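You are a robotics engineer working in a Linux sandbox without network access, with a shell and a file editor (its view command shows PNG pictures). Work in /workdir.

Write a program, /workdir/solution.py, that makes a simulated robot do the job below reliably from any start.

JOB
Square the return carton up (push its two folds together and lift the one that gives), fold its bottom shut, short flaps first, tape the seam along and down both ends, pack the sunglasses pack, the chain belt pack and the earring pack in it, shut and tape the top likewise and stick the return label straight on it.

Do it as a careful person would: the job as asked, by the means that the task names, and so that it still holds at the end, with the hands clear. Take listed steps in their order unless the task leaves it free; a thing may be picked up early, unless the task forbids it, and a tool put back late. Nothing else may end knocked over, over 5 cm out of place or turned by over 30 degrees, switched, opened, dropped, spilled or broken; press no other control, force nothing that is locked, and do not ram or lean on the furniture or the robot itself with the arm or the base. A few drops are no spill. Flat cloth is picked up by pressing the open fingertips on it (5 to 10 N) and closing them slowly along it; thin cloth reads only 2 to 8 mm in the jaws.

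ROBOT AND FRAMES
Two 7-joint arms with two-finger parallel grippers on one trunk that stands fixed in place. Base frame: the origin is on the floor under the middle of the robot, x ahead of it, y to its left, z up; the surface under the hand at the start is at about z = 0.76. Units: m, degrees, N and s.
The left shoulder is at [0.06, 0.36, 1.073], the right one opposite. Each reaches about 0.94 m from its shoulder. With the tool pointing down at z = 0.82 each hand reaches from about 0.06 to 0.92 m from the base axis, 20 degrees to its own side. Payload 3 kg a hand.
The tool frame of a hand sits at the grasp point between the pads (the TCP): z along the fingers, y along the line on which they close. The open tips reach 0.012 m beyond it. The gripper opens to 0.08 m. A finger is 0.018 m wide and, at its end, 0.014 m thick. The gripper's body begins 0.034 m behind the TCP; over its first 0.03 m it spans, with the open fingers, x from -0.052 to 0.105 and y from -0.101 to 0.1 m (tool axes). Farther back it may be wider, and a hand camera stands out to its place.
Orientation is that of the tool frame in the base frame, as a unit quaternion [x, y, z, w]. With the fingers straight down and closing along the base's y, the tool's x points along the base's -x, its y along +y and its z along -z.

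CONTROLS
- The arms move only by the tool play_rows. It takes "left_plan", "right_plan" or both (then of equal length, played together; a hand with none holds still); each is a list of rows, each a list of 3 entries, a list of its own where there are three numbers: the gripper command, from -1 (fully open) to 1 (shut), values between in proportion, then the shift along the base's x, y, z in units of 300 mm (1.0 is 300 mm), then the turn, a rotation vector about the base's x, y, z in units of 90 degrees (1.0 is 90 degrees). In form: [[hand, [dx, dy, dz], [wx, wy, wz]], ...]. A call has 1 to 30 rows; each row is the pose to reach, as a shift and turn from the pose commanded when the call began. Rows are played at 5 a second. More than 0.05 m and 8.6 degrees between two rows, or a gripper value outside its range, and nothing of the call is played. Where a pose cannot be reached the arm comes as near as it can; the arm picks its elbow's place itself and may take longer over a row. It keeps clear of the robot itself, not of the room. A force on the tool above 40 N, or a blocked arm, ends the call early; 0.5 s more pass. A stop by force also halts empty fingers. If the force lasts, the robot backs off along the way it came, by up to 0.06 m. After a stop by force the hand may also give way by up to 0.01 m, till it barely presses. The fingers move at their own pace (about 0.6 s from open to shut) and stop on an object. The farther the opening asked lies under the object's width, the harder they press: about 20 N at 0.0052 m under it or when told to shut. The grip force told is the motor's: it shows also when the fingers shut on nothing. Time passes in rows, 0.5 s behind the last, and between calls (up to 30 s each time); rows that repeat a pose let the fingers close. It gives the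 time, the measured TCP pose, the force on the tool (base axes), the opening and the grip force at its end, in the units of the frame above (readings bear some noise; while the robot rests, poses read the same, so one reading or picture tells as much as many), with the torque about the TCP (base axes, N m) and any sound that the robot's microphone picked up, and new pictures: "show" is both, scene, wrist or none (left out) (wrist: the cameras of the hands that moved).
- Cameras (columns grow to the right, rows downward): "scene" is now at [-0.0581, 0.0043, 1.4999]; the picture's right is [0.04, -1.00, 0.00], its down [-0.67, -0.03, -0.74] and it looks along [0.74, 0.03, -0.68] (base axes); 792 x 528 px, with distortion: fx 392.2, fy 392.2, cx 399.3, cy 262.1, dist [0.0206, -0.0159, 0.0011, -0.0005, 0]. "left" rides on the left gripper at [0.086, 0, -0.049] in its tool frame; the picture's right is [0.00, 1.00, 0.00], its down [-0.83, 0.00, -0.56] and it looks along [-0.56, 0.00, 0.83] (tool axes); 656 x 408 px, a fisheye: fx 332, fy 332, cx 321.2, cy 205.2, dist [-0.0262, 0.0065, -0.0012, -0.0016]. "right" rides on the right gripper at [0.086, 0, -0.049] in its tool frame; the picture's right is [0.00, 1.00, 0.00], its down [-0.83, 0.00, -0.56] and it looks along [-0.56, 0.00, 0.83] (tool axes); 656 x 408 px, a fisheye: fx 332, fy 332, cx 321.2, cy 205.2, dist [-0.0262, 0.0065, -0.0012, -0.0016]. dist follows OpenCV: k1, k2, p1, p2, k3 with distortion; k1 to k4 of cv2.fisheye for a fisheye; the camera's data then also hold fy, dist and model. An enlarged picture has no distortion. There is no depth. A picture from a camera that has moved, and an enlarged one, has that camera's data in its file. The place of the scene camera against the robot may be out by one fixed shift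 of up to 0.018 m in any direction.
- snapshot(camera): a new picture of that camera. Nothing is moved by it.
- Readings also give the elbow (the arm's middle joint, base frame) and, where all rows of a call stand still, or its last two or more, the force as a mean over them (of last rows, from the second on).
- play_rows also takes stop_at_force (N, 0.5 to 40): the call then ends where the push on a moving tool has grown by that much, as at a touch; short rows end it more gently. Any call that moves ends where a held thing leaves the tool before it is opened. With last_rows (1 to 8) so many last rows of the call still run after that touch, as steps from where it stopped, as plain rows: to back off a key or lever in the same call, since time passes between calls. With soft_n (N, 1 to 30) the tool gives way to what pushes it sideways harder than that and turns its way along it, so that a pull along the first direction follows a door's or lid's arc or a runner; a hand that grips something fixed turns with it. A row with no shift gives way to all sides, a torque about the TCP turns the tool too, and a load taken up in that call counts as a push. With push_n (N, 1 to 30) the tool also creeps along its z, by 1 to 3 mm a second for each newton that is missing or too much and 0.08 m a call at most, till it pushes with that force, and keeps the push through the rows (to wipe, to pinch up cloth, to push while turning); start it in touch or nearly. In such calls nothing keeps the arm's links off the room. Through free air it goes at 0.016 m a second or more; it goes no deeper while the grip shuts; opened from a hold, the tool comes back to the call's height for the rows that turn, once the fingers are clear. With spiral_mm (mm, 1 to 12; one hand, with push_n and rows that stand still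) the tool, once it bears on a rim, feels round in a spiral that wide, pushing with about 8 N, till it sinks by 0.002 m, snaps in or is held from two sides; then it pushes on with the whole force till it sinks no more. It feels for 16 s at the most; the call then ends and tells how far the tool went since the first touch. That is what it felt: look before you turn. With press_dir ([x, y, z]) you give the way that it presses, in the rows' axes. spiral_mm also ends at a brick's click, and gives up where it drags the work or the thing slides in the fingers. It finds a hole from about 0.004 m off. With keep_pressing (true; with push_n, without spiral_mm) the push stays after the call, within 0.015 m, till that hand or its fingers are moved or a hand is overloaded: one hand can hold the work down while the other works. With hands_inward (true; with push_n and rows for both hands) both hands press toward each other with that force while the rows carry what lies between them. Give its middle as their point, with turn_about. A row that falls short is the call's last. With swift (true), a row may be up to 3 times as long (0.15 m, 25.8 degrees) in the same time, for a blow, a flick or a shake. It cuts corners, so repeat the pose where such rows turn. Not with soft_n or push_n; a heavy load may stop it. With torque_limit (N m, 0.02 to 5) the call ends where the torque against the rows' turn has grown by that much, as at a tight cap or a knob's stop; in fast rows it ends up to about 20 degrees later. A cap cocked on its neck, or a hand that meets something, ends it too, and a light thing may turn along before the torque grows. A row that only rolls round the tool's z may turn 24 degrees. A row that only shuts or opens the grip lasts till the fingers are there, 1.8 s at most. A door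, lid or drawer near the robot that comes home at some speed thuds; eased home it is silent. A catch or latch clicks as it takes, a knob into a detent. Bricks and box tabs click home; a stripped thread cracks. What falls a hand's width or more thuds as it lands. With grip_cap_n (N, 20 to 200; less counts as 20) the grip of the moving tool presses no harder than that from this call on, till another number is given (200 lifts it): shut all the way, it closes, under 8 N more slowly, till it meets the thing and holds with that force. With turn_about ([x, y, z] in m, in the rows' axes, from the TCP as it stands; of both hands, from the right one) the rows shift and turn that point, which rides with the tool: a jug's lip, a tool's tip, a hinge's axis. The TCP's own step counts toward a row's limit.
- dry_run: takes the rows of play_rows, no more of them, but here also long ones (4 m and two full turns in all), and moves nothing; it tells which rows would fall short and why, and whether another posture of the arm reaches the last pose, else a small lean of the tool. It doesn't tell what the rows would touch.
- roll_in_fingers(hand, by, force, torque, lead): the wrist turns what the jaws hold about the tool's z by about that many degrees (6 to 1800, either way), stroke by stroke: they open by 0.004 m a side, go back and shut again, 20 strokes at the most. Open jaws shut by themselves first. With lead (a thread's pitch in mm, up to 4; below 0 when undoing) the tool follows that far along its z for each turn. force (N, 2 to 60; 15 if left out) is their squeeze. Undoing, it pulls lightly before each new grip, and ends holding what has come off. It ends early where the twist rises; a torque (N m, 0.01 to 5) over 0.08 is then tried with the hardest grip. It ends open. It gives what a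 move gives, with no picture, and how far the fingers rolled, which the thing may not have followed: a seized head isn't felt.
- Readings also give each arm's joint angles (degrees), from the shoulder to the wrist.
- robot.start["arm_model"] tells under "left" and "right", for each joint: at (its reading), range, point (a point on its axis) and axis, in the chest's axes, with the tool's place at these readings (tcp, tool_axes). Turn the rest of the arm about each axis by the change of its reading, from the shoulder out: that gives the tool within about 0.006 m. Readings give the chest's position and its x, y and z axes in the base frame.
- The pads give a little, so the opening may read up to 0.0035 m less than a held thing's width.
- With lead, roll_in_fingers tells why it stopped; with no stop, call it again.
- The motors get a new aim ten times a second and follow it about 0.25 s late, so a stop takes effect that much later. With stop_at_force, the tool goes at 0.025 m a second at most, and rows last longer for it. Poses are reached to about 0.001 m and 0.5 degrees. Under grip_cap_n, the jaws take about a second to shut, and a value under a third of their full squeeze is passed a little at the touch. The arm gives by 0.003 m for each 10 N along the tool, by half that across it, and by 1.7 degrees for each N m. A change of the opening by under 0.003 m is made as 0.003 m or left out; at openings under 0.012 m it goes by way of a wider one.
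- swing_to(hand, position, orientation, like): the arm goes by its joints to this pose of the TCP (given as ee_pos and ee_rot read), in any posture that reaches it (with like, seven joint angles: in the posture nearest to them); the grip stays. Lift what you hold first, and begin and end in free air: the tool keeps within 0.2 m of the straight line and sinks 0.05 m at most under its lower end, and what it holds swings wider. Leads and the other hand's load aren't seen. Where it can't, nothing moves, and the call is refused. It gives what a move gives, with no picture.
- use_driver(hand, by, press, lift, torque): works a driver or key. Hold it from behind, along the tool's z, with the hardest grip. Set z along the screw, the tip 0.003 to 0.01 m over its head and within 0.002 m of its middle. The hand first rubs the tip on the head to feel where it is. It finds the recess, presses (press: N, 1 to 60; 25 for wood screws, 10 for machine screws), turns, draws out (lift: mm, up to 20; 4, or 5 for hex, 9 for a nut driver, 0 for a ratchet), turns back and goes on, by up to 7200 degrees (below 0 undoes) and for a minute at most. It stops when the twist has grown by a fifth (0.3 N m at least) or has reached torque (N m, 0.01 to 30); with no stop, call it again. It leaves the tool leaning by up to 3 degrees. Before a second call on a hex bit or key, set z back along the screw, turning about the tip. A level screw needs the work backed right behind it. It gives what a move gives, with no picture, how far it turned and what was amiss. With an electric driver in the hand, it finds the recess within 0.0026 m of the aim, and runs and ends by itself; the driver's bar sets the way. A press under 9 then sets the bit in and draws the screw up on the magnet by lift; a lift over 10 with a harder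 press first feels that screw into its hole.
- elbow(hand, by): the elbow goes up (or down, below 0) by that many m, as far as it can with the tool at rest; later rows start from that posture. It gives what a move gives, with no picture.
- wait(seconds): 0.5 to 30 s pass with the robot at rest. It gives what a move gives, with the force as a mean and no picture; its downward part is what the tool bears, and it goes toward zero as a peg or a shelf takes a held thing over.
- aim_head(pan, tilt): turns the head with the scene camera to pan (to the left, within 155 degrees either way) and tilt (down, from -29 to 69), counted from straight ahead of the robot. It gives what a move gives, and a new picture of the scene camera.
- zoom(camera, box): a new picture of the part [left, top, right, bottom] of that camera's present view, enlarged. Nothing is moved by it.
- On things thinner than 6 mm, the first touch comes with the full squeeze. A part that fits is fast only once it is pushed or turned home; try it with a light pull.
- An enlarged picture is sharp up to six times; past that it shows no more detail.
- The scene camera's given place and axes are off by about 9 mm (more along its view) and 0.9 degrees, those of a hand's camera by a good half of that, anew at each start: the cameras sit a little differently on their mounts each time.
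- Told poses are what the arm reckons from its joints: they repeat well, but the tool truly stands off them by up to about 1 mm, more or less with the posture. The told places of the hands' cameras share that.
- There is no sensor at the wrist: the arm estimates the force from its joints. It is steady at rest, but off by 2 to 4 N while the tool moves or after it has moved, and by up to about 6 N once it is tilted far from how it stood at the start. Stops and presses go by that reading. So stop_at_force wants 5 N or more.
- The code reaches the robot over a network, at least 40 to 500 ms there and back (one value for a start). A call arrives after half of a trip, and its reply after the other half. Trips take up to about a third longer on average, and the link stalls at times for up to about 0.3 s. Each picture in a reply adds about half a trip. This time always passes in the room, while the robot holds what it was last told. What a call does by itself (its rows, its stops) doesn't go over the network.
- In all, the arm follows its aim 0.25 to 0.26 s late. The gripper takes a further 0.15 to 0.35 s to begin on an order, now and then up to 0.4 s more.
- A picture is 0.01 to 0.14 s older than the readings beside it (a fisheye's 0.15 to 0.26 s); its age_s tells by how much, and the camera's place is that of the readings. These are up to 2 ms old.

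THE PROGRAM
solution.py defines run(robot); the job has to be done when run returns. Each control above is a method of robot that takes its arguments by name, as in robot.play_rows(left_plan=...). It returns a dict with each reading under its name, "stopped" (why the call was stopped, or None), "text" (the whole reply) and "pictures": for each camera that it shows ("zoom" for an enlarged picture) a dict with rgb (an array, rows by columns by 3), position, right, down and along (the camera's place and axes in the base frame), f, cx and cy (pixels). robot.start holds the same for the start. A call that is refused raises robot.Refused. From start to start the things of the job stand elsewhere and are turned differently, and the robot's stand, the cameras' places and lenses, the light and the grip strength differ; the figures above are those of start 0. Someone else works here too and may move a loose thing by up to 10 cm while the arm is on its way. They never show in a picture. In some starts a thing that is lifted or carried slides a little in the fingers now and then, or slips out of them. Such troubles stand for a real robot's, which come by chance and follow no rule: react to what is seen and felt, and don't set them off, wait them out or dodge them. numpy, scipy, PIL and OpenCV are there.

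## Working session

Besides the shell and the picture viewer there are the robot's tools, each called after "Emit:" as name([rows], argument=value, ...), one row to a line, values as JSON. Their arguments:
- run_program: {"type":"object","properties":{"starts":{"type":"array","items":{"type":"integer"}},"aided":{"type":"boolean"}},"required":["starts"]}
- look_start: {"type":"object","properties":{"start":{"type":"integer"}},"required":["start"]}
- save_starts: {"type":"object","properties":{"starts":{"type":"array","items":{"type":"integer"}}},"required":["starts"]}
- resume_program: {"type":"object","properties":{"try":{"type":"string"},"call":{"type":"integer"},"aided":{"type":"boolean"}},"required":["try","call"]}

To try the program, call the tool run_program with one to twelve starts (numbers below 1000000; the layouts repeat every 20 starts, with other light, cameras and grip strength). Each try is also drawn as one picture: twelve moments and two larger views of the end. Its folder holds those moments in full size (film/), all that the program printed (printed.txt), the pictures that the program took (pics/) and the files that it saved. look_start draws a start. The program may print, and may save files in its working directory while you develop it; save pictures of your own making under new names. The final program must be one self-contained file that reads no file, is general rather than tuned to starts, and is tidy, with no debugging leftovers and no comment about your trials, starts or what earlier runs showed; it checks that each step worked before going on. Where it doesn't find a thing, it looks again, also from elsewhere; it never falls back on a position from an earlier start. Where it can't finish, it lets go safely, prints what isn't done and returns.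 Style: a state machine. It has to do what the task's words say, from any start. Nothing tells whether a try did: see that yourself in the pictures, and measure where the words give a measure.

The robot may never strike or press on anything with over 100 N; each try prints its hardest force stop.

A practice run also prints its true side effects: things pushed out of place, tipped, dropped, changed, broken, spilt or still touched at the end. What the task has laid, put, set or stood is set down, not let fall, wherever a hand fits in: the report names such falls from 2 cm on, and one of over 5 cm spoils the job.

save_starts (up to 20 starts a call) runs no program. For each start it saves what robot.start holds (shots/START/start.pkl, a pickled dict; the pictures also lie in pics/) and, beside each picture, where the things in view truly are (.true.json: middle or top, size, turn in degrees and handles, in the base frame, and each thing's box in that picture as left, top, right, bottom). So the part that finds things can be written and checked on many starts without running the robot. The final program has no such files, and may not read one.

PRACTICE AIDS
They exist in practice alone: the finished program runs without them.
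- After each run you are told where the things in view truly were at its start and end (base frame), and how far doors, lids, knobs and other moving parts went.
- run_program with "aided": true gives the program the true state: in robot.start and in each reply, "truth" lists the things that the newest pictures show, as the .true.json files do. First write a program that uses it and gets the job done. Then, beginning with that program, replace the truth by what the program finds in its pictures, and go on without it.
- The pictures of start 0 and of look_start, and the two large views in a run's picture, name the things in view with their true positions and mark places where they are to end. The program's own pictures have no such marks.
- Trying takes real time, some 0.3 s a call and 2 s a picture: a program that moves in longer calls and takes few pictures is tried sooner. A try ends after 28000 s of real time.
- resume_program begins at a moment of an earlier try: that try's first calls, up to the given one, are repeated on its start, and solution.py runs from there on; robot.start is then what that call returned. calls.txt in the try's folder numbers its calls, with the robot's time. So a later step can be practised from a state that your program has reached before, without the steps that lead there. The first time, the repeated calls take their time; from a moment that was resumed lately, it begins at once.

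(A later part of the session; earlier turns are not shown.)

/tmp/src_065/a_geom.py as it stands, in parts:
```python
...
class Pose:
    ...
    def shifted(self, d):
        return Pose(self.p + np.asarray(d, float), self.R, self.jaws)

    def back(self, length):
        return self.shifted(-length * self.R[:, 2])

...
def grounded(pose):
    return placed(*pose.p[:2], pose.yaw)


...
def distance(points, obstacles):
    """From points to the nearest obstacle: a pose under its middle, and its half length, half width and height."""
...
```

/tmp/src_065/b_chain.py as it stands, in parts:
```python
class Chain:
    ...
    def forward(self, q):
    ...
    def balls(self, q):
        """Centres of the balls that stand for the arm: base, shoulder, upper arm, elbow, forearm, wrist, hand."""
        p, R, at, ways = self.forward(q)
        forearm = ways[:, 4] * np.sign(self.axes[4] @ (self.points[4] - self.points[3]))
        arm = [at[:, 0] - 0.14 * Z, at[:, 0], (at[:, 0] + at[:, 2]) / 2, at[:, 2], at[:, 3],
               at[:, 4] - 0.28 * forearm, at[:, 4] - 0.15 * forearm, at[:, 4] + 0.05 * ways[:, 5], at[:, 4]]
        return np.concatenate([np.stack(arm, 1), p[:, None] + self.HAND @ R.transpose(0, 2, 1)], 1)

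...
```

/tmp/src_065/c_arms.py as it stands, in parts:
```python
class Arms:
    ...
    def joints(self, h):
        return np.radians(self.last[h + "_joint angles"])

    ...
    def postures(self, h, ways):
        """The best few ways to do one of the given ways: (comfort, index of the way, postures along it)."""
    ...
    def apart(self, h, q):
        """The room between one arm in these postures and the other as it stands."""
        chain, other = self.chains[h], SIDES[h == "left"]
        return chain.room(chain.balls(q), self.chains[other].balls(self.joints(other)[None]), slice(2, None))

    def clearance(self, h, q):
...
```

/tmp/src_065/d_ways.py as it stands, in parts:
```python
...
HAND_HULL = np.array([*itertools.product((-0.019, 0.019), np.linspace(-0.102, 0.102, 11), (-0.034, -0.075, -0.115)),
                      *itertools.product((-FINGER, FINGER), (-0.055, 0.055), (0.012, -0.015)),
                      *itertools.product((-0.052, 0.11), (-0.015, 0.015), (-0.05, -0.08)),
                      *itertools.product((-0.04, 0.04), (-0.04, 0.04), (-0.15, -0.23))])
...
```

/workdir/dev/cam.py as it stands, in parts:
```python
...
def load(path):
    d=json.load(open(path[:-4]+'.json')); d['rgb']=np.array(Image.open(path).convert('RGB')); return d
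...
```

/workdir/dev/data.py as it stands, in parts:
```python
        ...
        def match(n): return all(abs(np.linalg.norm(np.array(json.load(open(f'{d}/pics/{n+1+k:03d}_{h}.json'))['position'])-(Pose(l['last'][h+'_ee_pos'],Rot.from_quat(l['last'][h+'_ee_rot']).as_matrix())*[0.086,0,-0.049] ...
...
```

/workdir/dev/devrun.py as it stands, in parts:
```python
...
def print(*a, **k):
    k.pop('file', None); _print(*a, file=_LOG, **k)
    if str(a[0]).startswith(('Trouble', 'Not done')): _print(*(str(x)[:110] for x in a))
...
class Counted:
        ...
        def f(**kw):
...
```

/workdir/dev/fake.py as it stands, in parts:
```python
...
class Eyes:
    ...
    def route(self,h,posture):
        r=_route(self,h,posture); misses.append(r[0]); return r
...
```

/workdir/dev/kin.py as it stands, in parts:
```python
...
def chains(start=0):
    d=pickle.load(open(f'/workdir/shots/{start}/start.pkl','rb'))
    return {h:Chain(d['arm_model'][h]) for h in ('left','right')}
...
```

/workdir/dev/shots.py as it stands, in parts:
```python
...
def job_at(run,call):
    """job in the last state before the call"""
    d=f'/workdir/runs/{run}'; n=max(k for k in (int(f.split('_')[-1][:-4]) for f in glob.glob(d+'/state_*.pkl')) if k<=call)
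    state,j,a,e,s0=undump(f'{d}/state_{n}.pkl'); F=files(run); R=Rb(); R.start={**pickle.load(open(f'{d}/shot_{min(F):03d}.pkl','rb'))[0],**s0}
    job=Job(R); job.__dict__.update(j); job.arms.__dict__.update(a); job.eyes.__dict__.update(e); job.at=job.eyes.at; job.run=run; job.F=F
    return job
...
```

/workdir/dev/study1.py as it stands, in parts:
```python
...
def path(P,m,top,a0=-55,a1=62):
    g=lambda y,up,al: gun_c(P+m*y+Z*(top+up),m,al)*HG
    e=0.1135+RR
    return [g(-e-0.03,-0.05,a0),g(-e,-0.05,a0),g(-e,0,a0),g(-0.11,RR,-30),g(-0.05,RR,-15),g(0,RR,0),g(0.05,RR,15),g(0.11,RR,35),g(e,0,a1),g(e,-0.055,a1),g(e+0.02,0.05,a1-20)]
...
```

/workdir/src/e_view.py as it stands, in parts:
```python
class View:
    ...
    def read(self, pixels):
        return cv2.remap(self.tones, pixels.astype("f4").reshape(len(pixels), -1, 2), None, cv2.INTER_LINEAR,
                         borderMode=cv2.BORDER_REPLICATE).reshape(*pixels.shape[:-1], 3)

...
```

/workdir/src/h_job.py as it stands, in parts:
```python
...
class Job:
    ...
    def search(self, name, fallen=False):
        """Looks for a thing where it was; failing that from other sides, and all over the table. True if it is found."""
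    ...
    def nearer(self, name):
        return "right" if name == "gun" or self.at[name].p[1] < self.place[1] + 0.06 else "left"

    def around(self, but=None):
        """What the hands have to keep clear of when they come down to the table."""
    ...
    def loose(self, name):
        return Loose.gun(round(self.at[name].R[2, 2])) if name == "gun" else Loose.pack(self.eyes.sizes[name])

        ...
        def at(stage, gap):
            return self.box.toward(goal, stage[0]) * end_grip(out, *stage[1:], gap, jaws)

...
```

```bash
cd /workdir && awk '$1>=289 && $1<=333 && $2!="zoom" && $2!="snapshot"' runs/066_start60/joints.txt | cut -c1-290; sed -n 75,80p runs/066_start60/log.txt | cut -c1-200;  sed -n 114,160p runs/066_start60/log.txt | cut -c1-170
```

```text
290 swing_to 571.0 | l [0.819 0.08  0.932] F[1.8, -0.1, -0.3] o60.0/0 q[20.1, 52.1, -3.8, 62.9, 20.5, 55.3, 118.8] | r [ 0.741 -0.182  1.018] F[0.4, -1.6, -1.0] o60.0/0 q[1.3, 38.1, 17.5, 71.1, -5.3, 80.2, -143.7] 
291 play_rows 572.3 | l [0.819 0.081 0.933] F[0.9, 0.2, -0.2] o52.0/0 q[20.0, 51.6, -3.7, 63.7, 20.9, 54.6, 119.2] | r [ 0.741 -0.182  1.018] F[0.2, -1.5, -0.9] o60.0/0 q[1.3, 38.1, 17.5, 71.2, -5.3, 80.2, -143.7] 
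295 play_rows 575.6 | l [0.818 0.081 0.832] F[1.0, -0.1, 0.4] o52.0/0 q[19.7, 60.2, -2.5, 63.1, 22.4, 46.8, 116.5] | r [ 0.741 -0.182  1.018] F[-0.6, -2.1, -0.1] o60.0/0 q[1.3, 38.1, 17.5, 71.1, -5.3, 80.2, -143.7] 
296 play_rows 577.0 | l [0.819 0.081 0.819] F[0.3, 0.6, 0.6] o52.0/0 q[19.6, 61.9, -2.4, 62.1, 22.5, 46.2, 116.3] | r [ 0.741 -0.182  1.018] F[-0.7, -2.1, 0.0] o60.0/0 q[1.3, 38.1, 17.5, 71.2, -5.3, 80.2, -143.7] 
297 play_rows 579.3 | l [0.819 0.082 0.814] F[-0.4, 0.7, 6.0] o52.0/0 q[19.5, 62.5, -2.3, 61.8, 22.5, 45.8, 116.2] | r [ 0.741 -0.182  1.018] F[-0.7, -2.1, 0.0] o60.0/0 q[1.3, 38.1, 17.5, 71.1, -5.3, 80.2, -143.7] 
298 play_rows 583.1 | l [0.814 0.096 0.814] F[0.2, 0.0, 5.7] o52.0/0 q[13.9, 79.5, 4.7, 27.6, 13.5, 75.8, 78.6] | r [ 0.741 -0.182  1.018] F[0.3, -1.1, -0.9] o60.0/0 q[1.3, 38.1, 17.5, 71.2, -5.3, 80.2, -143.7] 
299 play_rows 584.7 | l [0.815 0.097 0.91 ] F[1.6, 0.3, 0.1] o52.0/0 q[11.9, 69.8, 9.7, 31.9, 8.8, 80.9, 81.3] | r [ 0.741 -0.182  1.018] F[-1.5, -1.0, -1.0] o60.0/0 q[1.3, 38.1, 17.5, 71.1, -5.3, 80.3, -143.7] 
303 swing_to 591.7 | l [0.822 0.111 0.933] F[0.7, -1.9, 1.2] o52.0/0 q[26.3, 61.8, -9.5, 43.7, -9.8, 74.3, -90.3] | r [ 0.741 -0.182  1.018] F[0.2, -1.6, 0.6] o60.0/0 q[1.3, 38.1, 17.5, 71.2, -5.3, 80.2, -143.7] 
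304 play_rows 593.0 | l [0.821 0.11  0.931] F[2.1, -0.6, 1.6] o66.0/0 q[26.6, 61.6, -9.7, 44.5, -10.1, 73.7, -89.8] | r [ 0.741 -0.182  1.018] F[0.4, -1.6, 0.2] o60.0/0 q[1.3, 38.1, 17.5, 71.1, -5.3, 80.3, -143.6] 
308 play_rows 596.2 | l [0.822 0.11  0.832] F[1.6, -1.1, 1.8] o66.0/0 q[26.1, 69.2, -9.1, 44.8, -10.7, 65.9, -87.3] | r [ 0.741 -0.182  1.018] F[-0.1, -0.9, 0.7] o60.0/0 q[1.3, 38.1, 17.5, 71.2, -5.3, 80.2, -143.6] 
309 play_rows 597.5 | l [0.821 0.11  0.817] F[1.4, -0.9, 0.7] o66.0/0 q[25.9, 70.8, -9.0, 44.1, -10.7, 65.2, -87.1] | r [ 0.741 -0.182  1.018] F[-0.7, -0.2, 1.1] o60.0/0 q[1.3, 38.1, 17.5, 71.2, -5.3, 80.2, -143.6] 
310 play_rows 599.7 | l [0.821 0.11  0.814] F[0.7, -1.5, 6.2] o66.0/0 q[25.9, 71.5, -9.0, 43.4, -10.7, 65.3, -87.0] | r [ 0.741 -0.182  1.018] F[-0.7, -0.2, 1.1] o60.0/0 q[1.3, 38.1, 17.5, 71.1, -5.3, 80.3, -143.6] 
311 play_rows 601.1 | l [0.821 0.11  0.814] F[0.3, -0.6, 4.1] o65.6/0 q[25.8, 71.7, -8.9, 42.9, -10.6, 65.6, -87.1] | r [ 0.741 -0.182  1.018] F[-0.9, -1.0, 1.3] o60.0/0 q[1.3, 38.1, 17.5, 71.1, -5.3, 80.3, -143.6] 
312 wait 602.4 | l [0.821 0.11  0.814] F[0.5, -0.5, 3.7] o65.6/0 q[25.8, 71.7, -8.9, 43.0, -10.7, 65.5, -87.1] | r [ 0.741 -0.182  1.018] F[-0.8, -1.0, 1.2] o60.0/0 q[1.3, 38.1, 17.5, 71.1, -5.3, 80.3, -143.6] 
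313 play_rows 605.1 | l [0.816 0.097 0.976] F[2.0, -1.0, 1.2] o66.0/0 q[26.7, 61.5, -8.4, 37.8, -11.0, 80.6, -90.1] | r [ 0.747 -0.185  1.163] F[1.6, -0.1, 0.4] o60.0/0 q[8.5, 52.2, 15.5, 23.7, -6.8, 112.7, -144.2] 
314 wait 606.3 | l [0.815 0.097 0.976] F[1.8, -0.1, 0.4] o66.0/0 q[26.7, 61.5, -8.4, 37.8, -11.0, 80.7, -90.1] | r [ 0.746 -0.185  1.163] F[-0.7, -1.0, -0.2] o60.0/0 q[8.4, 52.0, 15.5, 24.2, -6.7, 112.5, -144.2] 
315 play_rows 607.8 | l [0.808 0.086 1.019] F[1.1, -0.7, 1.4] o66.0/0 q[28.2, 63.0, -11.4, 29.2, -8.0, 87.6, -91.3] | r [ 0.746 -0.185  1.163] F[-2.7, -1.6, -0.4] o60.0/0 q[8.3, 51.6, 15.5, 25.0, -6.7, 112.2, -144.1] 
316 wait 609.1 | l [0.808 0.085 1.018] F[1.7, -0.6, 1.4] o66.0/0 q[28.2, 63.0, -11.4, 29.3, -8.1, 87.5, -91.3] | r [ 0.746 -0.185  1.163] F[-2.7, -1.6, -0.3] o60.0/0 q[8.3, 51.6, 15.5, 25.0, -6.7, 112.2, -144.1] 
317 play_rows 610.1 | l [0.806 0.084 1.025] F[1.7, -1.3, 0.8] o66.0/0 q[28.3, 63.3, -11.7, 27.8, -7.7, 88.7, -91.4] | r [ 0.746 -0.185  1.163] F[-1.5, 0.9, 0.4] o60.0/0 q[8.2, 51.5, 15.5, 25.1, -6.6, 112.1, -144.1] 
318 wait 611.3 | l [0.806 0.084 1.025] F[1.6, -1.4, 1.1] o66.0/0 q[28.3, 63.3, -11.7, 27.8, -7.7, 88.7, -91.4] | r [ 0.746 -0.185  1.163] F[-1.3, 0.9, 0.2] o60.0/0 q[8.2, 51.5, 15.5, 25.1, -6.6, 112.1, -144.1] 
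319 play_rows 612.3 | l [0.804 0.082 1.032] F[1.9, -1.0, 0.7] o66.0/0 q[28.4, 63.6, -11.9, 26.2, -7.5, 89.9, -91.6] | r [ 0.746 -0.185  1.163] F[-1.5, 0.5, 1.8] o60.0/0 q[8.2, 51.5, 15.5, 25.1, -6.6, 112.1, -144.1] 
320 wait 613.6 | l [0.803 0.082 1.032] F[1.9, -1.0, 0.6] o66.0/0 q[28.4, 63.6, -11.9, 26.2, -7.5, 89.9, -91.6] | r [ 0.746 -0.185  1.163] F[-1.4, 0.5, 1.8] o60.0/0 q[8.2, 51.5, 15.5, 25.1, -6.6, 112.1, -144.1] 
321 play_rows 614.5 | l [0.801 0.08  1.038] F[0.9, -1.8, -0.9] o66.0/0 q[28.6, 63.1, -11.8, 26.1, -7.7, 90.6, -91.5] | r [ 0.746 -0.185  1.163] F[-1.7, 0.0, 2.2] o60.0/0 q[8.2, 51.5, 15.5, 25.2, -6.6, 112.1, -144.1] 
322 wait 615.8 | l [0.801 0.08  1.038] F[1.1, -2.2, -0.8] o66.0/0 q[28.6, 63.1, -11.8, 26.1, -7.7, 90.6, -91.5] | r [ 0.746 -0.185  1.163] F[-1.7, 0.0, 2.2] o60.0/0 q[8.2, 51.5, 15.5, 25.2, -6.6, 112.1, -144.1] 
323 play_rows 616.9 | l [0.797 0.077 1.052] F[2.4, -1.5, 0.6] o66.0/0 q[29.5, 61.7, -13.4, 26.8, -6.4, 91.2, -91.7] | r [ 0.746 -0.185  1.163] F[-0.7, -1.3, 1.9] o60.0/0 q[8.2, 51.4, 15.5, 25.2, -6.6, 112.1, -144.1] 
324 wait 618.2 | l [0.797 0.077 1.052] F[2.3, -1.6, 0.7] o66.0/0 q[29.5, 61.7, -13.4, 26.8, -6.4, 91.2, -91.7] | r [ 0.746 -0.185  1.163] F[-0.7, -1.3, 1.9] o60.0/0 q[8.2, 51.4, 15.5, 25.2, -6.6, 112.1, -144.1] 
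325 play_rows 619.3 | l [0.794 0.076 1.058] F[1.2, -0.8, 2.1] o66.0/0 q[29.4, 62.4, -13.5, 24.6, -6.3, 92.6, -91.8] | r [ 0.746 -0.185  1.163] F[-0.6, -1.4, 2.3] o60.0/0 q[8.2, 51.4, 15.5, 25.2, -6.6, 112.1, -144.1] 
326 wait 620.5 | l [0.794 0.076 1.058] F[1.3, -1.1, 1.1] o66.0/0 q[29.4, 62.4, -13.5, 24.6, -6.3, 92.6, -91.8] | r [ 0.746 -0.185  1.163] F[-0.5, -1.4, 2.3] o60.0/0 q[8.2, 51.4, 15.5, 25.2, -6.6, 112.1, -144.1] 
327 play_rows 621.6 | l [0.792 0.074 1.065] F[1.6, -1.2, 1.1] o66.0/0 q[29.9, 60.9, -13.7, 26.4, -6.3, 92.4, -91.7] | r [ 0.746 -0.185  1.163] F[-1.1, -2.1, 2.2] o60.0/0 q[8.2, 51.4, 15.5, 25.3, -6.6, 112.1, -144.1] 
328 wait 622.9 | l [0.792 0.074 1.065] F[0.9, -0.6, 1.2] o66.0/0 q[30.0, 60.9, -13.7, 26.4, -6.3, 92.4, -91.7] | r [ 0.746 -0.185  1.163] F[-1.3, -2.1, 2.3] o60.0/0 q[8.2, 51.4, 15.5, 25.3, -6.6, 112.1, -144.1] 
329 swing_to 626.5 | l [0.466 0.431 1.269] F[2.2, -0.4, 0.6] o66.0/0 q[-9.1, -25.1, -0.6, 115.1, -0.2, 89.9, 0.3] | r [ 0.746 -0.185  1.163] F[0.8, 1.0, 0.4] o60.0/0 q[8.2, 51.4, 15.5, 25.3, -6.6, 112.0, -144.1] 
330 swing_to 630.9 | l [0.467 0.432 1.27 ] F[1.3, 0.0, 1.5] o66.0/0 q[-9.1, -25.0, -0.7, 115.0, -0.3, 90.0, 0.2] | r [ 0.467 -0.432  1.27 ] F[0.9, 0.1, 0.6] o60.0/0 q[-11.5, -25.1, 1.1, 115.2, 0.4, 89.8, -0.3] 
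== pack call 289 t=564.7 rt=1438
    294 locate sunglasses 0.43 [0.818 0.086] -8 off [1. 1.] 0 err [-1.1  0.7] 0.1
    302 locate sunglasses 0.52 [0.82  0.106] -25 off [2. 7.] 28 err [-1.4  0.4] 0.4
== pack call 302 t=584.7 rt=1467
    307 locate sunglasses 0.54 [0.82  0.106] -25 off [ 0. -1.] -0 err [-1.3 -0.1] -0.1
   ! stopped 311 play_rows stopped in row 4 (left hand): the force on the tool passed its limit at 40 N (the readings are from after the stop); the commanded pose is now the mea
== pack call 348 t=630.9 rt=1546
    353 locate sunglasses 0.53 [0.82  0.106] -25 off [1. 0.] 0 err [-1.7 -0.2] -0.1
    361 locate sunglasses 0.54 [0.822 0.107] -41 off [2. 2.] 14 err [-1.6  0.2] -0.1
== pack call 361 t=658.3 rt=1571
    366 locate sunglasses 0.52 [0.823 0.107] -41 off [0. 0.] 0 err [-1.4  0.5] -0.0
    374 locate sunglasses 0.49 [0.821 0.11 ] -41 off [-1.  3.] 15 err [-1.6  1.2] 1.4
== pack call 374 t=678.9 rt=1598
    379 locate sunglasses 0.52 [0.822 0.11 ] -41 off [ 0. -0.] -1 err [-1.3  0.9] 0.5
   ! stopped 383 play_rows stopped in row 6 (left hand): the force on the tool passed its limit at 40 N (the readings are from after the stop); the commanded pose is now 
   at pack:1811>shove:1419>move:300
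Trouble in pack: stopped in row 6 (left hand): the force on the tool passed its limit at 40 N (the readings are from after the stop); the commanded pose is now the measur
== give_up call 383 t=691.2 rt=1613
Not done: pack the sunglasses; pack the chain belt; pack the earring; fold the top shut; tape the top; stick the label on
== END ['pack the sunglasses', 'pack the chain belt', 'pack the earring', 'fold the top shut', 'tape the top', 'stick the label on'] call 387 t=699.7 rt=1621
```

```bash
cd /workdir && export OMP_NUM_THREADS=1 && cat > /tmp/p60.py <<'E'
import sys; sys.path.insert(0,'/workdir/dev')
from shots import *
job=job_at('066_start60',289)
job.arms.obstacles["flaps"] = job.box, (0.17, 0.13, 0.165)
for n,p in job.at.items(): print(n,np.round(p.p,3),round(p.yaw))
name='sunglasses'; h=job.nearer(name); print(h,job.place)
for g in job.loose(name).grips:
    g=grounded(job.at[name])*g
    d=[distance(g*HAND_HULL,[o]).min() for o in job.around(name)]
    print(round(np.linalg.norm(g.back(.21).p-job.arms.chains[h].shoulder),3),np.round(d,3), round(max((f[1] for f in job.arms.postures(h,[[g.shifted(Z*.12),g]])),default=-99)))
E
python3 /tmp/p60.py; for d in runs/0[456]*; do c=$(grep -c "shove" $d/log.txt); n=$(grep -c "^== pack" $d/log.txt); [ $n -gt 4 ] && echo $d packs=$n stops=$c $(tail -1 $d/log.txt | cut -c1-60); done
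```

```text
label [0.785 0.259 0.835] -3
gun [ 0.764 -0.5    0.789] 14
sunglasses [0.817 0.085 0.76 ] -8
chain belt [0.627 0.131 0.76 ] -44
earring [0.677 0.277 0.76 ] -52
carton [ 0.639 -0.146  0.76 ] 71
left (np.float64(0.6384500270482717), np.float64(-0.11943244111192027))
0.756 [ 0.085  0.117  0.008 -0.006  0.055  0.404  0.5    0.462] 33
0.862 [0.091 0.135 0.009 0.02  0.062 0.401 0.5   0.455] -99
0.763 [ 0.086  0.125  0.013 -0.015  0.041  0.398  0.492  0.458] 32
0.868 [0.092 0.143 0.018 0.021 0.051 0.391 0.492 0.442] -99
0.75 [0.084 0.112 0.005 0.003 0.063 0.411 0.507 0.469] 31
0.857 [0.089 0.128 0.005 0.02  0.068 0.406 0.506 0.461] -99
runs/053_start17 packs=5 stops=2 == label call 516 t=833.6 rt=1774
runs/053_start9 packs=10 stops=7 == label call 591 t=885.8 rt=1988
runs/062_start21 packs=9 stops=1 == END ['stick the label on'] call 809 t=1651.0 rt=2176
runs/062_start28 packs=5 stops=0 == END ['stick the label on'] call 837 t=1388.6 rt=2063
runs/062_start40 packs=7 stops=0 == END ['stick the label on'] call 754 t=1408.5 rt=1954
runs/063_start41 packs=11 stops=3 == END ['pack the earring', 'fold the top shut', 'tape the t
runs/063_start42 packs=8 stops=2 == END [] call 949 t=1828.4 rt=3048
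runs/063_start49 packs=6 stops=0 == END ['pack the earring', 'fold the top shut', 'tape the t
runs/063_start55 packs=7 stops=0 == END [] call 638 t=1101.3 rt=2063
runs/065_start41 packs=10 stops=2 == END [] call 698 t=1470.5 rt=2280
runs/065_start43 packs=10 stops=10 == END ['pack the sunglasses', 'pack the chain belt', 'pack
runs/065_start45 packs=6 stops=0 == END [] call 741 t=1382.8 rt=2334
runs/065_start49 packs=6 stops=0 == END [] call 587 t=1151.3 rt=1894
runs/065_start50 packs=5 stops=0 == END [] call 583 t=980.2 rt=1746
runs/065_start51 packs=6 stops=0 == END [] call 550 t=1052.5 rt=1783
runs/065_start52 packs=6 stops=0 == END [] call 717 t=1295.9 rt=2241
runs/065_start54 packs=7 stops=0 == END [] call 585 t=1095.7 rt=1854
runs/065_start59 packs=8 stops=1 == END [] call 766 t=1276.0 rt=2223
runs/066_start60 packs=5 stops=2 == END ['pack the sunglasses', 'pack the chain belt', 'pack
runs/066_start62 packs=6 stops=0 == END [] call 588 t=1053.9 rt=2402
runs/066_start63 packs=5 stops=0 == END [] call 583 t=1174.5 rt=2498
runs/066_start68 packs=5 stops=0 == END [] call 703 t=1289.0 rt=2820
runs/066_start72 packs=6 stops=0 == END [] call 564 t=996.5 rt=2298
runs/066_start73 packs=5 stops=0 == END [] call 564 t=1241.1 rt=2577
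runs/066_start75 packs=8 stops=1 == END [] call 883 t=1738.4 rt=3388
runs/066_start77 packs=6 stops=0 == END [] call 637 t=1434.5 rt=2898
```

```bash
cd /workdir && ls runs/066_start60/film | head -20; ls runs/066_start60/*.png; ls runs/066_start60/pics | sed -n 95,140p | tr '\n' ' '
```

```text
00_0s.png
01_31s.png
02_85s.png
03_121s.png
04_156s.png
05_196s.png
06_230s.png
07_293s.png
08_364s.png
09_454s.png
10_565s.png
11_700s.png
runs/066_start60/film.png
162_left.json 162_left.png 163_right.json 163_right.png 168_right.json 168_right.png 169_zoom.json 169_zoom.png 170_left.json 170_left.png 174_zoom.json 174_zoom.png 175_left.json 175_left.png 176_right.json 176_right.png 183_zoom.json 183_zoom.png 184_left.json 184_left.png 185_right.json 185_right.png 191_zoom.json 191_zoom.png 192_left.json 192_left.png 193_right.json 193_right.png 199_zoom.json 199_zoom.png 200_left.json 200_left.png 201_right.json 201_right.png 208_zoom.json 208_zoom.png 209_left.json 209_left.png 210_right.json 210_right.png 217_zoom.json 217_zoom.png 218_left.json 218_left.png 219_right.json 219_right.png 
```

View /workdir/runs/066_start60/film/10_565s.png

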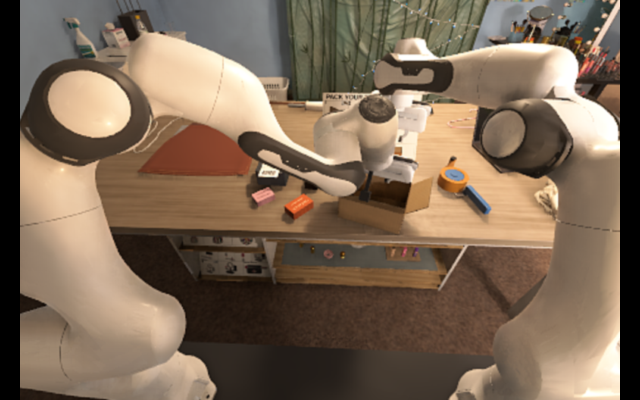

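```bash
cd /workdir && sed -n '/^== pack/,/^== fold_short/p' runs/062_start40/log.txt | cut -c1-140 | head -50
```

```text
== pack call 272 t=529.9 rt=737
    277 locate sunglasses 0.57 [0.819 0.084] -8 off [-1. -1.] 0 err [-0.1 -0.6] -0.1
    284 locate sunglasses 0.47 [0.743 0.051] -8 off [-61. -33.] -30 err [ 0.4 -1.2] 0.0
== pack call 284 t=548.9 rt=752
    289 locate sunglasses 0.49 [0.743 0.051] -8 off [0. 0.] 0 err [ 0.4 -1.2] 0.2
    296 locate sunglasses 0.47 [0.771 0.094] 33 off [-2. -2.] -4 err [ 0.  -0.8] 0.4
== pack call 296 t=564.5 rt=767
    303 locate sunglasses 0.48 [0.771 0.094] 33 off [-0. -0.] -0 err [-0.1 -1. ] 0.1
    313 locate carton 0.51 [ 0.64  -0.148] 71 off [-0. -0.] -0 [  0 -47 -47 -35 -37] err [ 0.4 -0.3] -0.3 Bt=-36 Ft=-35 LW=90 Lt=-47 Rt=-46
    320 locate carton 0.56 [ 0.64  -0.148] 71 off [-0. -0.] 0 [  0 -46 -47 -35 -38] err [ 0.4 -0.4] -0.2 Bt=-36 Ft=-35 LW=90 Lt=-47 Rt=-46
    321 inside 1 0.56 [ 0.64  -0.148 70.832]
== pack call 321 t=601.9 rt=815
    327 locate chain belt 0.53 [0.628 0.131] -44 off [-0. -0.] -0 err [-1.  -0.8] -0.1
    337 locate carton 0.51 [ 0.639 -0.148] 71 off [-0.  0.] -0 [  0 -46 -46 -35 -36] err [-0.  -0.3] -0.2 Bt=-36 Ft=-35 LW=90 Lt=-47 Rt=-46
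    344 locate carton 0.57 [ 0.639 -0.148] 71 off [0. 0.] -0 [  0 -46 -46 -35 -36] err [ 0.  -0.2] -0.3 Bt=-36 Ft=-35 LW=90 Lt=-47 Rt=-46
    345 inside -1 0.57 [ 0.639 -0.148 70.734]
== pack call 345 t=639.3 rt=863
    350 locate earring 0.49 [0.681 0.278] -52 off [1. 1.] 0 err [ 0.8 -0.3] 0.2
    357 locate earring 0.48 [0.653 0.291] -52 off [ 2. -2.] -0 err [0.9 0.2] 0.0
== pack call 357 t=654.1 rt=878
    364 locate earring 0.55 [0.651 0.291] -52 off [-2. -0.] 0 err [-1.4 -0.2] 0.3
    374 locate carton 0.54 [ 0.639 -0.148] 71 off [ 0. -0.] -0 [  0 -45 -46 -35 -36] err [ 0.1 -0.3] -0.3 Bt=-36 Ft=-35 LW=90 Lt=-47 Rt=-46
    381 locate carton 0.56 [ 0.64  -0.147] 71 off [0. 1.] -0 [  0 -45 -46 -35 -37] err [ 0.4 -0.3] -0.5 Bt=-36 Ft=-35 LW=90 Lt=-47 Rt=-46
    382 inside 0 0.56 [ 0.64  -0.147 70.506]
== pack call 382 t=696.7 rt=935
== fold_short call 382 t=696.7 rt=935
```

```bash
cd /workdir && cat > /tmp/shv.py <<'E'
import re,glob,numpy as np
for d in sorted(glob.glob('/workdir/runs/06[2-6]_*')):
    L=open(d+'/log.txt').read().split('\n')
    J={int(l.split()[0]):l for l in open(d+'/joints.txt')}
    secs=[]; 
    for l in L:
        if l.startswith('=='): secs.append([l])
        elif secs: secs[-1].append(l)
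    for s in secs:
        if not s[0].startswith('== pack'): continue
        loc=[re.match(r'\s+(\d+) locate (\w+).*?\[ *(\S+) +(\S+?) *\] (\S+) off \[ *(\S+) +(\S+?) *\] (\S+)',l) for l in s]
        loc=[m for m in loc if m]
        stop=any('stopped in' in l for l in s)
        if any(m[2]=='carton' for m in loc) or not loc: continue
        a=loc[0]; n=int(a[1])
        q=[l for k,l in J.items() if k==n+3]
        hand=min(q[0].split('|')[1:],key=lambda t: float(re.search(r'\[.*? (\S+?) *\]',t)[1])) if q else ''
        o=re.search(r'F(\[.*?\]) o(\S+)/.*q\[(.*)\]',hand)
        info=f"F{eval(o[1])[2]} o{o[2]} q4={o[3].split(',')[3]}" if o else ''
        if len(loc)==2:
            b=loc[1]; got=np.array([float(b[3])-float(a[3]),float(b[4])-float(a[4])])*1000; gy=float(b[5])-float(a[5]); off=np.array([float(b[6]),float(b[7])])
            print(d[-11:],a[2][:4],'plan',np.round(got-off),round(gy-float(b[8])),'off',off,b[8],info)
        else: print(d[-11:],a[2][:4],'STOP' if stop else 'none',info)
E
python3 /tmp/shv.py
```

```text
062_start21 sung plan [ 30. -15.] 30 off [-5. -0.] -11 F9.8 o23.8 q4= 83.3
062_start21 sung plan [29.  0.] 15 off [-0. -0.] 0 F8.7 o52.2 q4= 81.3
062_start21 chai plan [ 0. 45.] 0 off [ 0. -1.] 0 F11.5 o53.9 q4= 123.3
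062_start21 earr none F1.9 o42.9 q4= 119.1
062_start21 earr plan [-14.  -1.] -45 off [2. 1.] 3 F10.2 o42.6 q4= 128.6
062_start28 sung plan [  1. -30.] 46 off [-0.  4.] -12 F5.6 o52.1 q4= 91.4
062_start40 sung plan [-15.  -0.] 30 off [-61. -33.] -30 F-0.7 o23.9 q4= 56.9
062_start40 sung plan [30. 45.] 45 off [-2. -2.] -4 F7.6 o66.1 q4= 81.8
062_start40 earr plan [-30.  15.] 0 off [ 2. -2.] -0 F7.9 o20.1 q4= 114.5
063_start41 sung STOP F2.3 o24.0 q4= 97.9
063_start41 sung plan [ 30. -15.] 45 off [-13.  -1.] -27 F11.5 o24.0 q4= 88.2
063_start41 sung plan [30. -0.] 15 off [-2. -2.] -2 F8.9 o52.0 q4= 83.2
063_start41 chai STOP F2.1 o54.0 q4= 119.3
063_start41 chai plan [ 0. 44.] 0 off [-0. -2.] -0 F13.2 o54.0 q4= 124.2
063_start41 earr none F-0.7 o43.0 q4= 118.6
063_start41 earr plan [-15.   0.] -44 off [1. 1.] 0 F9.1 o43.0 q4= 128.8
063_start41 earr none F0.5 o51.0 q4= 65.2
063_start42 sung STOP F-1.4 o66.2 q4= 71.6
063_start42 sung plan [ 30. -60.] 16 off [-5. 16.] -15 F2.6 o66.2 q4= 57.7
063_start42 sung plan [  0. -15.] 15 off [0. 1.] -9 F5.5 o24.2 q4= 71.8
063_start42 earr plan [-31.   0.] 0 off [ 1. -0.] -0 F9.5 o42.7 q4= 120.7
063_start49 sung plan [16. -1.] 45 off [-2. -1.] -9 F7.8 o51.7 q4= 88.7
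063_start49 sung plan [15.  0.] 15 off [-6. -3.] -7 F7.7 o52.0 q4= 85.1
063_start49 earr plan [-15. -46.] -15 off [1. 1.] -0 F8.6 o34.7 q4= 126.4
063_start55 sung plan [ 30. -45.] 0 off [-1.  1.] -0 F8.1 o51.6 q4= 64.4
063_start55 chai plan [15. 15.] 0 off [-1. -2.] -0 F10.9 o53.5 q4= 116.6
063_start55 earr plan [  0. -30.] 0 off [1. 0.] -0 F8.7 o20.9 q4= 114.5
065_start41 sung STOP F0.4 o24.0 q4= 100.3
065_start41 sung plan [ 30. -15.] 45 off [-13.  -0.] -27 F7.6 o24.0 q4= 98.8
065_start41 sung plan [29. -1.] 15 off [-1. -1.] -0 F4.6 o52.0 q4= 93.6
065_start41 chai STOP F4.3 o53.7 q4= 119.4
065_start41 chai plan [ 0. 44.] 0 off [-0. -1.] -0 F9.6 o53.7 q4= 118.7
065_start41 earr plan [-16.   1.] -45 off [2. 0.] 1 F5.6 o42.8 q4= 125.5
065_start45 sung plan [-15.   1.] 30 off [1. 0.] -2 F12.7 o66.0 q4= 100.2
065_start45 earr plan [-30.  46.] 0 off [ 1. -1.] 0 F4.5 o42.8 q4= 131.7
065_start47 sung STOP F2.7 o55.9 q4= 94.6
065_start49 sung plan [15. -0.] 45 off [-1. -1.] -4 F3.4 o51.7 q4= 92.2
065_start49 earr plan [-15. -45.] -15 off [1. 1.] 0 F4.6 o34.9 q4= 128.0
065_start50 sung plan [-15. -60.] 0 off [1. 2.] -0 F3.3 o51.7 q4= 59.0
065_start51 sung plan [14. 16.] -30 off [-0.  0.] 3 F5.2 o51.8 q4= 68.9
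065_start51 chai plan [ 0. 30.] 0 off [-0. -1.] 0 F4.8 o25.5 q4= 119.3
065_start52 sung plan [ 16. -45.] 30 off [2. 0.] -0 F1.3 o51.8 q4= 91.6
065_start52 sung STOP F0.2 o54.0 q4= 67.8
065_start52 earr plan [0. 1.] 30 off [-0. -1.] -7 F9.8 o42.6 q4= 118.7
065_start54 sung plan [ 31. -30.] 45 off [-6. -1.] -9 F7.5 o51.9 q4= 74.9
065_start54 sung plan [15. -0.] 14 off [-2. -1.] -2 F6.6 o52.0 q4= 60.6
065_start54 earr plan [-45. -31.] 0 off [ 0. -0.] -0 F6.0 o42.0 q4= 115.5
065_start59 sung STOP F3.2 o52.3 q4= 67.6
065_start59 sung plan [ 15. -31.] 15 off [-2.  1.] -1 F6.6 o52.3 q4= 66.8
065_start59 chai plan [0. 0.] -15 off [1. 0.] 10 F6.4 o55.2 q4= 100.0
065_start59 chai plan [-14.  15.] 0 off [ 0. -1.] -0 F4.4 o55.2 q4= 100.0
066_start60 sung plan [ 0. 13.] -45 off [2. 7.] 28 F6.0 o52.0 q4= 61.8
066_start60 sung STOP F6.2 o66.0 q4= 43.4
066_start60 sung plan [ 0. -1.] -30 off [2. 2.] 14 F3.2 o66.0 q4= 43.4
066_start60 sung plan [-1.  0.] -15 off [-1.  3.] 15 F3.5 o24.0 q4= 57.3
066_start60 sung STOP F5.5 o24.4 q4= 58.2
066_start62 sung plan [ 30. -59.] 16 off [-0.  3.] -1 F4.1 o24.1 q4= 72.0
066_start62 earr plan [-31.  -0.] 0 off [ 2. -1.] -0 F6.5 o42.9 q4= 121.9
066_start63 sung plan [  0. -45.] 0 off [0. 0.] -0 F4.6 o66.2 q4= 117.2
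066_start68 sung plan [  1. -29.] 45 off [-1.  1.] -3 F5.5 o65.7 q4= 95.8
066_start72 sung plan [ -1. -31.] -45 off [ 0. -0.] 4 F3.5 o66.1 q4= 91.8
066_start72 earr plan [ 1. -0.] 30 off [ 0. -1.] -1 F4.2 o43.2 q4= 125.2
066_start73 sung plan [ 15. -45.] 0 off [-0. -0.] -0 F5.1 o65.3 q4= 102.8
066_start75 sung STOP F3.7 o65.7 q4= 82.4
066_start75 sung plan [  0. -30.] 30 off [1. 1.] -2 F5.9 o65.7 q4= 84.4
066_start75 chai plan [15. 15.] 0 off [-1. -2.] -0 F4.7 o54.8 q4= 119.5
066_start75 earr plan [-15. -31.] 0 off [1. 1.] 0 F5.4 o42.6 q4= 122.5
066_start77 sung plan [-45.   0.] 29 off [-0. -1.] -6 F5.4 o24.5 q4= 55.6
066_start77 earr plan [-14.  15.] 1 off [ 0. -1.] -1 F7.2 o42.1 q4= 112.4
```

```bash
cd /workdir && cat > /tmp/t60.py <<'E'
import pickle,glob,sys
run,a,b=sys.argv[1],int(sys.argv[2]),int(sys.argv[3])
for f in sorted(glob.glob(f'/workdir/runs/{run}/shot_*.pkl')):
    n=int(f.split('_')[-1][:-4])
    if a<=n<=b:
        last,p=pickle.load(open(f,'rb'))
        for t in last.get('truth') or []:
            if t['name']=='return carton': print(n,list(p),t['centre'],t['yaw'],t['tilt'])
E
python3 /tmp/t60.py 066_start60 287 335; grep -n "PATIENCE\|SURE =" src/*.py | head; sed -n '/^== run_gun/,$p' runs/066_start68/log.txt | grep -v "locate \(gun\|carton\) 0.[4-9].* off \[ *-\?[0-3]\. *-\?[0-3]\.\]" | cut -c1-170 | awk '/fetch_gun/{f=1} f' | head -40
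```

```text
287 ['zoom'] [0.562, -0.12, 0.812] 71.0 90
288 ['left'] [0.562, -0.12, 0.812] 71.0 90
289 ['right'] [0.562, -0.12, 0.812] 71.0 90
292 ['zoom'] [0.578, -0.045, 0.812] 48.0 90
293 ['left'] [0.578, -0.045, 0.812] 48.0 90
294 ['right'] [0.578, -0.045, 0.812] 48.0 90
300 ['zoom'] [0.57, -0.056, 0.812] 48.0 90
301 ['left'] [0.57, -0.056, 0.812] 48.0 90
302 ['right'] [0.57, -0.056, 0.812] 48.0 90
305 ['zoom'] [0.57, -0.056, 0.812] 48.0 90
306 ['left'] [0.57, -0.056, 0.812] 48.0 90
307 ['right'] [0.57, -0.056, 0.812] 48.0 90
331 ['zoom'] [0.57, -0.056, 0.812] 48.0 90
332 ['left'] [0.57, -0.056, 0.812] 48.0 90
333 ['right'] [0.57, -0.056, 0.812] 48.0 90
334 ['zoom'] [0.57, -0.056, 0.812] 48.0 90
335 ['left'] [0.57, -0.056, 0.812] 48.0 90
src/a_geom.py:15:PATIENCE = 10
src/f_shapes.py:16:FAIR, GOOD, SURE = 0.25, 0.33, 0.41
src/h_job.py:748:            state = getattr(job, state if visits[stage] <= PATIENCE else "give_up")()
== fetch_gun call 514 t=918.5 rt=2159
   ! stopped 523 play_rows stopped in row 7 (right hand): the held thing left the tool; the commanded pose is now the measured one
   at fetch_gun:1718>move:300
Trouble in fetch_gun: stopped in row 7 (right hand): the held thing left the tool; the commanded pose is now the measured one
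== review call 523 t=932.2 rt=2176
    530 locate carton 0.51 [ 0.505 -0.18 ] 111 off [-22.  78.] 1 [ 0 88 88 90 90] err [-0.7  0.7] 0.4 
    533 locate label 0.64 [0.645 0.143] 6 off [-0. -0.] -0 err [-2. -0.] -0.6
    543 anywhere gun 0.65 [ 0.676 -0.606  0.789] 22  cpu 15
    543 anywhere gun 0.17 [ 0.648 -0.596  0.833] 38  cpu 13
    543 anywhere gun 0.65 [ 0.676 -0.606  0.789] 22 
    543 anywhere gun 0.41 [ 0.692 -0.642  0.786] 21 
    543 anywhere gun 0.32 [ 0.681 -0.619  0.805] 29 
    543 anywhere gun 0.29 [ 0.676 -0.611  0.81 ] 32 
    543 anywhere gun 0.28 [ 0.674 -0.61   0.812] 30 
    543 anywhere gun 0.25 [ 0.657 -0.591  0.815] 40 
    543 anywhere gun 0.24 [ 0.673 -0.6    0.818] 30 
    543 anywhere gun 0.27 [ 0.676 -0.609  0.82 ] 19 
    543 anywhere gun 0.26 [ 0.675 -0.609  0.823] 20 
    543 anywhere gun 0.20 [ 0.675 -0.609  0.825] 20 
    543 anywhere gun 0.20 [ 0.676 -0.609  0.828] 20 
    543 anywhere gun 0.18 [ 0.651 -0.594  0.83 ] 38 
    543 anywhere gun 0.17 [ 0.656 -0.625  0.833] -1 
    543 anywhere gun 0.16 [ 0.671 -0.6    0.835] 9 
    543 anywhere gun 0.17 [ 0.694 -0.557  0.837] -29 
    543 anywhere gun 0.16 [ 0.675 -0.613  0.839] 0 
    543 anywhere gun 0.15 [ 0.723 -0.611  0.841] 89 
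    543 anywhere gun 0.16 [ 0.723 -0.61   0.843] 89 
    543 anywhere gun 0.18 [ 0.728 -0.615  0.844] 70 
    543 anywhere gun 0.17 [ 0.712 -0.599  0.846] 87 
    543 anywhere gun 0.20 [ 0.701 -0.563  0.847] -24 
    543 anywhere gun 0.18 [ 0.627 -0.611  0.848] -29 
    543 recover 1 0.18 [  0.627  -0.611 331.226] cpu 53
== check_gun call 543 t=957.3 rt=2267
== fetch_gun call 546 t=957.3 rt=2290
   ! stopped 559 play_rows stopped in row 1 (right hand): the held thing left the tool; the commanded pose is now the measured one
   at fetch_gun:1721>bring:357>move:300
Trouble in fetch_gun: stopped in row 1 (right hand): the held thing left the tool; the commanded pose is now the measured one
== review call 559 t=1009.0 rt=2321
    568 locate label 0.65 [0.645 0.143] 6 off [-0. -0.] 0 err [-2.1 -0.1] -0.6
    578 anywhere gun 0.26 [ 0.677 -0.478  0.789] -50  cpu 14
```

```bash
cd /workdir && export OMP_NUM_THREADS=1 && cat > /tmp/p60.py <<'E'
import sys; sys.path.insert(0,'/workdir/dev')
from shots import *
job=job_at('066_start60',289)
c=job.arms.chains['left']
q=np.radians(np.linspace([-11.0, 30.0, 63.3, 111.6, -58.7, 43.8, 65.2],[20.1, 52.1, -3.8, 62.9, 20.5, 55.3, 118.8],12))
B=c.balls(q)
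for b,p in zip(B,c.forward(q)[0]):
    d=distance(b[None,3:],[job.arms.obstacles['short flaps'],job.arms.obstacles['long flaps']])[0]-c.RADII[3:]
    print(np.round(p,3),round(d.min(),3),d.argmin()+3)
E
python3 /tmp/p60.py; python3 /tmp/t60.py 066_start68 500 531; awk '$1>=508 && $1<=528 && $2!="zoom" && $2!="snapshot"' runs/066_start68/joints.txt | cut -c1-290 | sed 's/q\[[^]]*\]//g'
```

```text
[ 0.532 -0.109  1.014] 0.07 15
[ 0.568 -0.09   0.999] 0.054 15
[ 0.602 -0.07   0.983] 0.037 15
[ 0.633 -0.048  0.967] 0.02 15
[ 0.662 -0.027  0.952] 0.012 16
[ 0.689 -0.005  0.938] 0.006 15
[0.714 0.015 0.927] -0.003 15
[0.737 0.034 0.919] 0.011 15
[0.759 0.051 0.915] 0.03 15
[0.781 0.065 0.916] 0.046 11
[0.801 0.075 0.921] 0.055 11
[0.819 0.08  0.931] 0.066 11
512 ['zoom'] [0.582, -0.151, 0.812] -69.0 90
513 ['left'] [0.582, -0.151, 0.812] -69.0 90
514 ['right'] [0.582, -0.151, 0.812] -69.0 90
517 ['zoom'] [0.582, -0.151, 0.812] -69.0 90
518 ['left'] [0.582, -0.151, 0.812] -69.0 90
519 ['right'] [0.582, -0.151, 0.812] -69.0 90
528 ['zoom'] [0.582, -0.151, 0.812] -69.0 90
529 ['left'] [0.582, -0.151, 0.812] -69.0 90
530 ['right'] [0.582, -0.151, 0.812] -69.0 90
531 ['zoom'] [0.582, -0.151, 0.812] -69.0 90
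508 play_rows 913.3 | l [ 0.503 -0.191  0.88 ] F[-2.3, 1.7, 10.1] o27.4/0  | r [ 0.561 -0.628  0.791] F[3.6, -0.5, 5.0] o22.0/36  
509 play_rows 915.7 | l [ 0.503 -0.191  0.88 ] F[-2.3, 1.7, 10.2] o27.4/0  | r [ 0.561 -0.628  0.79 ] F[3.1, 0.2, 0.5] o50.0/0  
510 play_rows 917.1 | l [ 0.503 -0.191  0.88 ] F[-2.0, 1.7, 10.1] o27.4/0  | r [ 0.56  -0.628  0.907] F[1.9, 0.5, -1.1] o50.0/0  
511 play_rows 918.5 | l [ 0.502 -0.192  0.945] F[-0.7, 1.2, 0.6] o27.4/0  | r [ 0.56  -0.628  0.907] F[2.0, 1.0, -0.9] o50.0/0  
515 swing_to 923.5 | l [ 0.503 -0.192  0.945] F[-0.8, -0.1, 1.8] o27.4/0  | r [ 0.558 -0.628  0.909] F[1.4, 1.8, 0.5] o50.0/0  
516 play_rows 924.3 | l [ 0.503 -0.192  0.945] F[-0.8, -0.1, 1.7] o27.4/0  | r [ 0.558 -0.628  0.909] F[1.6, 2.4, 0.8] o50.0/0  
520 play_rows 926.7 | l [ 0.502 -0.192  0.945] F[0.2, 0.4, 0.8] o27.4/0  | r [ 0.558 -0.627  0.819] F[2.1, 0.5, 0.1] o50.0/0  
521 play_rows 928.1 | l [ 0.503 -0.192  0.945] F[0.2, 0.4, 0.4] o27.4/0  | r [ 0.558 -0.627  0.789] F[0.4, 1.4, 0.6] o50.0/0  
522 play_rows 930.3 | l [ 0.503 -0.192  0.945] F[0.2, 0.5, 0.5] o27.4/0  | r [ 0.557 -0.627  0.789] F[0.9, 2.2, 0.8] o22.0/36  
523 play_rows 932.2 | l [ 0.503 -0.192  0.945] F[1.0, 0.1, 1.5] o27.4/0  | r [ 0.558 -0.627  0.88 ] F[2.3, -0.4, 0.1] o0.0/28  
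524 wait 933.3 | l [ 0.503 -0.192  0.945] F[0.8, 0.0, 1.5] o27.4/0  | r [ 0.558 -0.627  0.88 ] F[2.3, -0.6, 0.2] o0.0/28  
525 play_rows 935.7 | l [ 0.494 -0.168  1.101] F[0.2, 0.6, 1.4] o27.4/0  | r [ 0.565 -0.626  1.045] F[1.3, 1.0, 0.4] o0.0/28  
526 swing_to 940.2 | l [0.467 0.432 1.27 ] F[1.4, 0.3, 0.6] o27.4/0  | r [ 0.565 -0.626  1.045] F[-0.9, 1.4, 3.2] o0.0/28  
527 swing_to 942.2 | l [0.467 0.432 1.27 ] F[0.7, -0.3, 0.6] o27.4/0  | r [ 0.467 -0.432  1.27 ] F[3.0, 1.1, -1.6] o0.0/28  
```

```bash
cd /workdir && export OMP_NUM_THREADS=1 && cat > /tmp/p60.py <<'E'
import sys; sys.path.insert(0,'/workdir/dev')
from shots import *
job=job_at('066_start60',289); A=job.arms
A.obstacles["flaps"] = job.box, (0.17, 0.13, 0.165)
A.last={**A.last,'left_joint angles':[-11.0, 30.0, 63.3, 111.6, -58.7, 43.8, 65.2],'right_joint angles':[1.3, 38.0, 17.5, 71.2, -5.3, 80.2, -143.7]}
g=np.radians([20.1, 52.1, -3.8, 62.9, 20.5, 55.3, 118.8])
r=A.route('left',g); print(r[0],len(r[1]))
q=np.linspace(A.joints('left'),g,12)
print(np.round(A.clearance('left',q),3)); print(np.round(A.apart('left',q),3)); print({k:v[1] for k,v in A.obstacles.items()})
E
python3 /tmp/p60.py
```

```text
0.0 1
[ 0.07   0.054  0.037  0.016 -0.01  -0.008 -0.005  0.011  0.018 -0.003
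 -0.02  -0.033]
[0.123 0.112 0.086 0.056 0.03  0.032 0.058 0.071 0.065 0.071 0.084 0.098]
{'table': (0.6, 1.2, 0.075), 'behind': (0.4, 0.6, 0.28), 'short flaps': array([0.17394458, 0.083     , 0.15872774]), 'long flaps': array([0.113     , 0.13236964, 0.17337132]), 'flaps': (0.17, 0.13, 0.165)}
```

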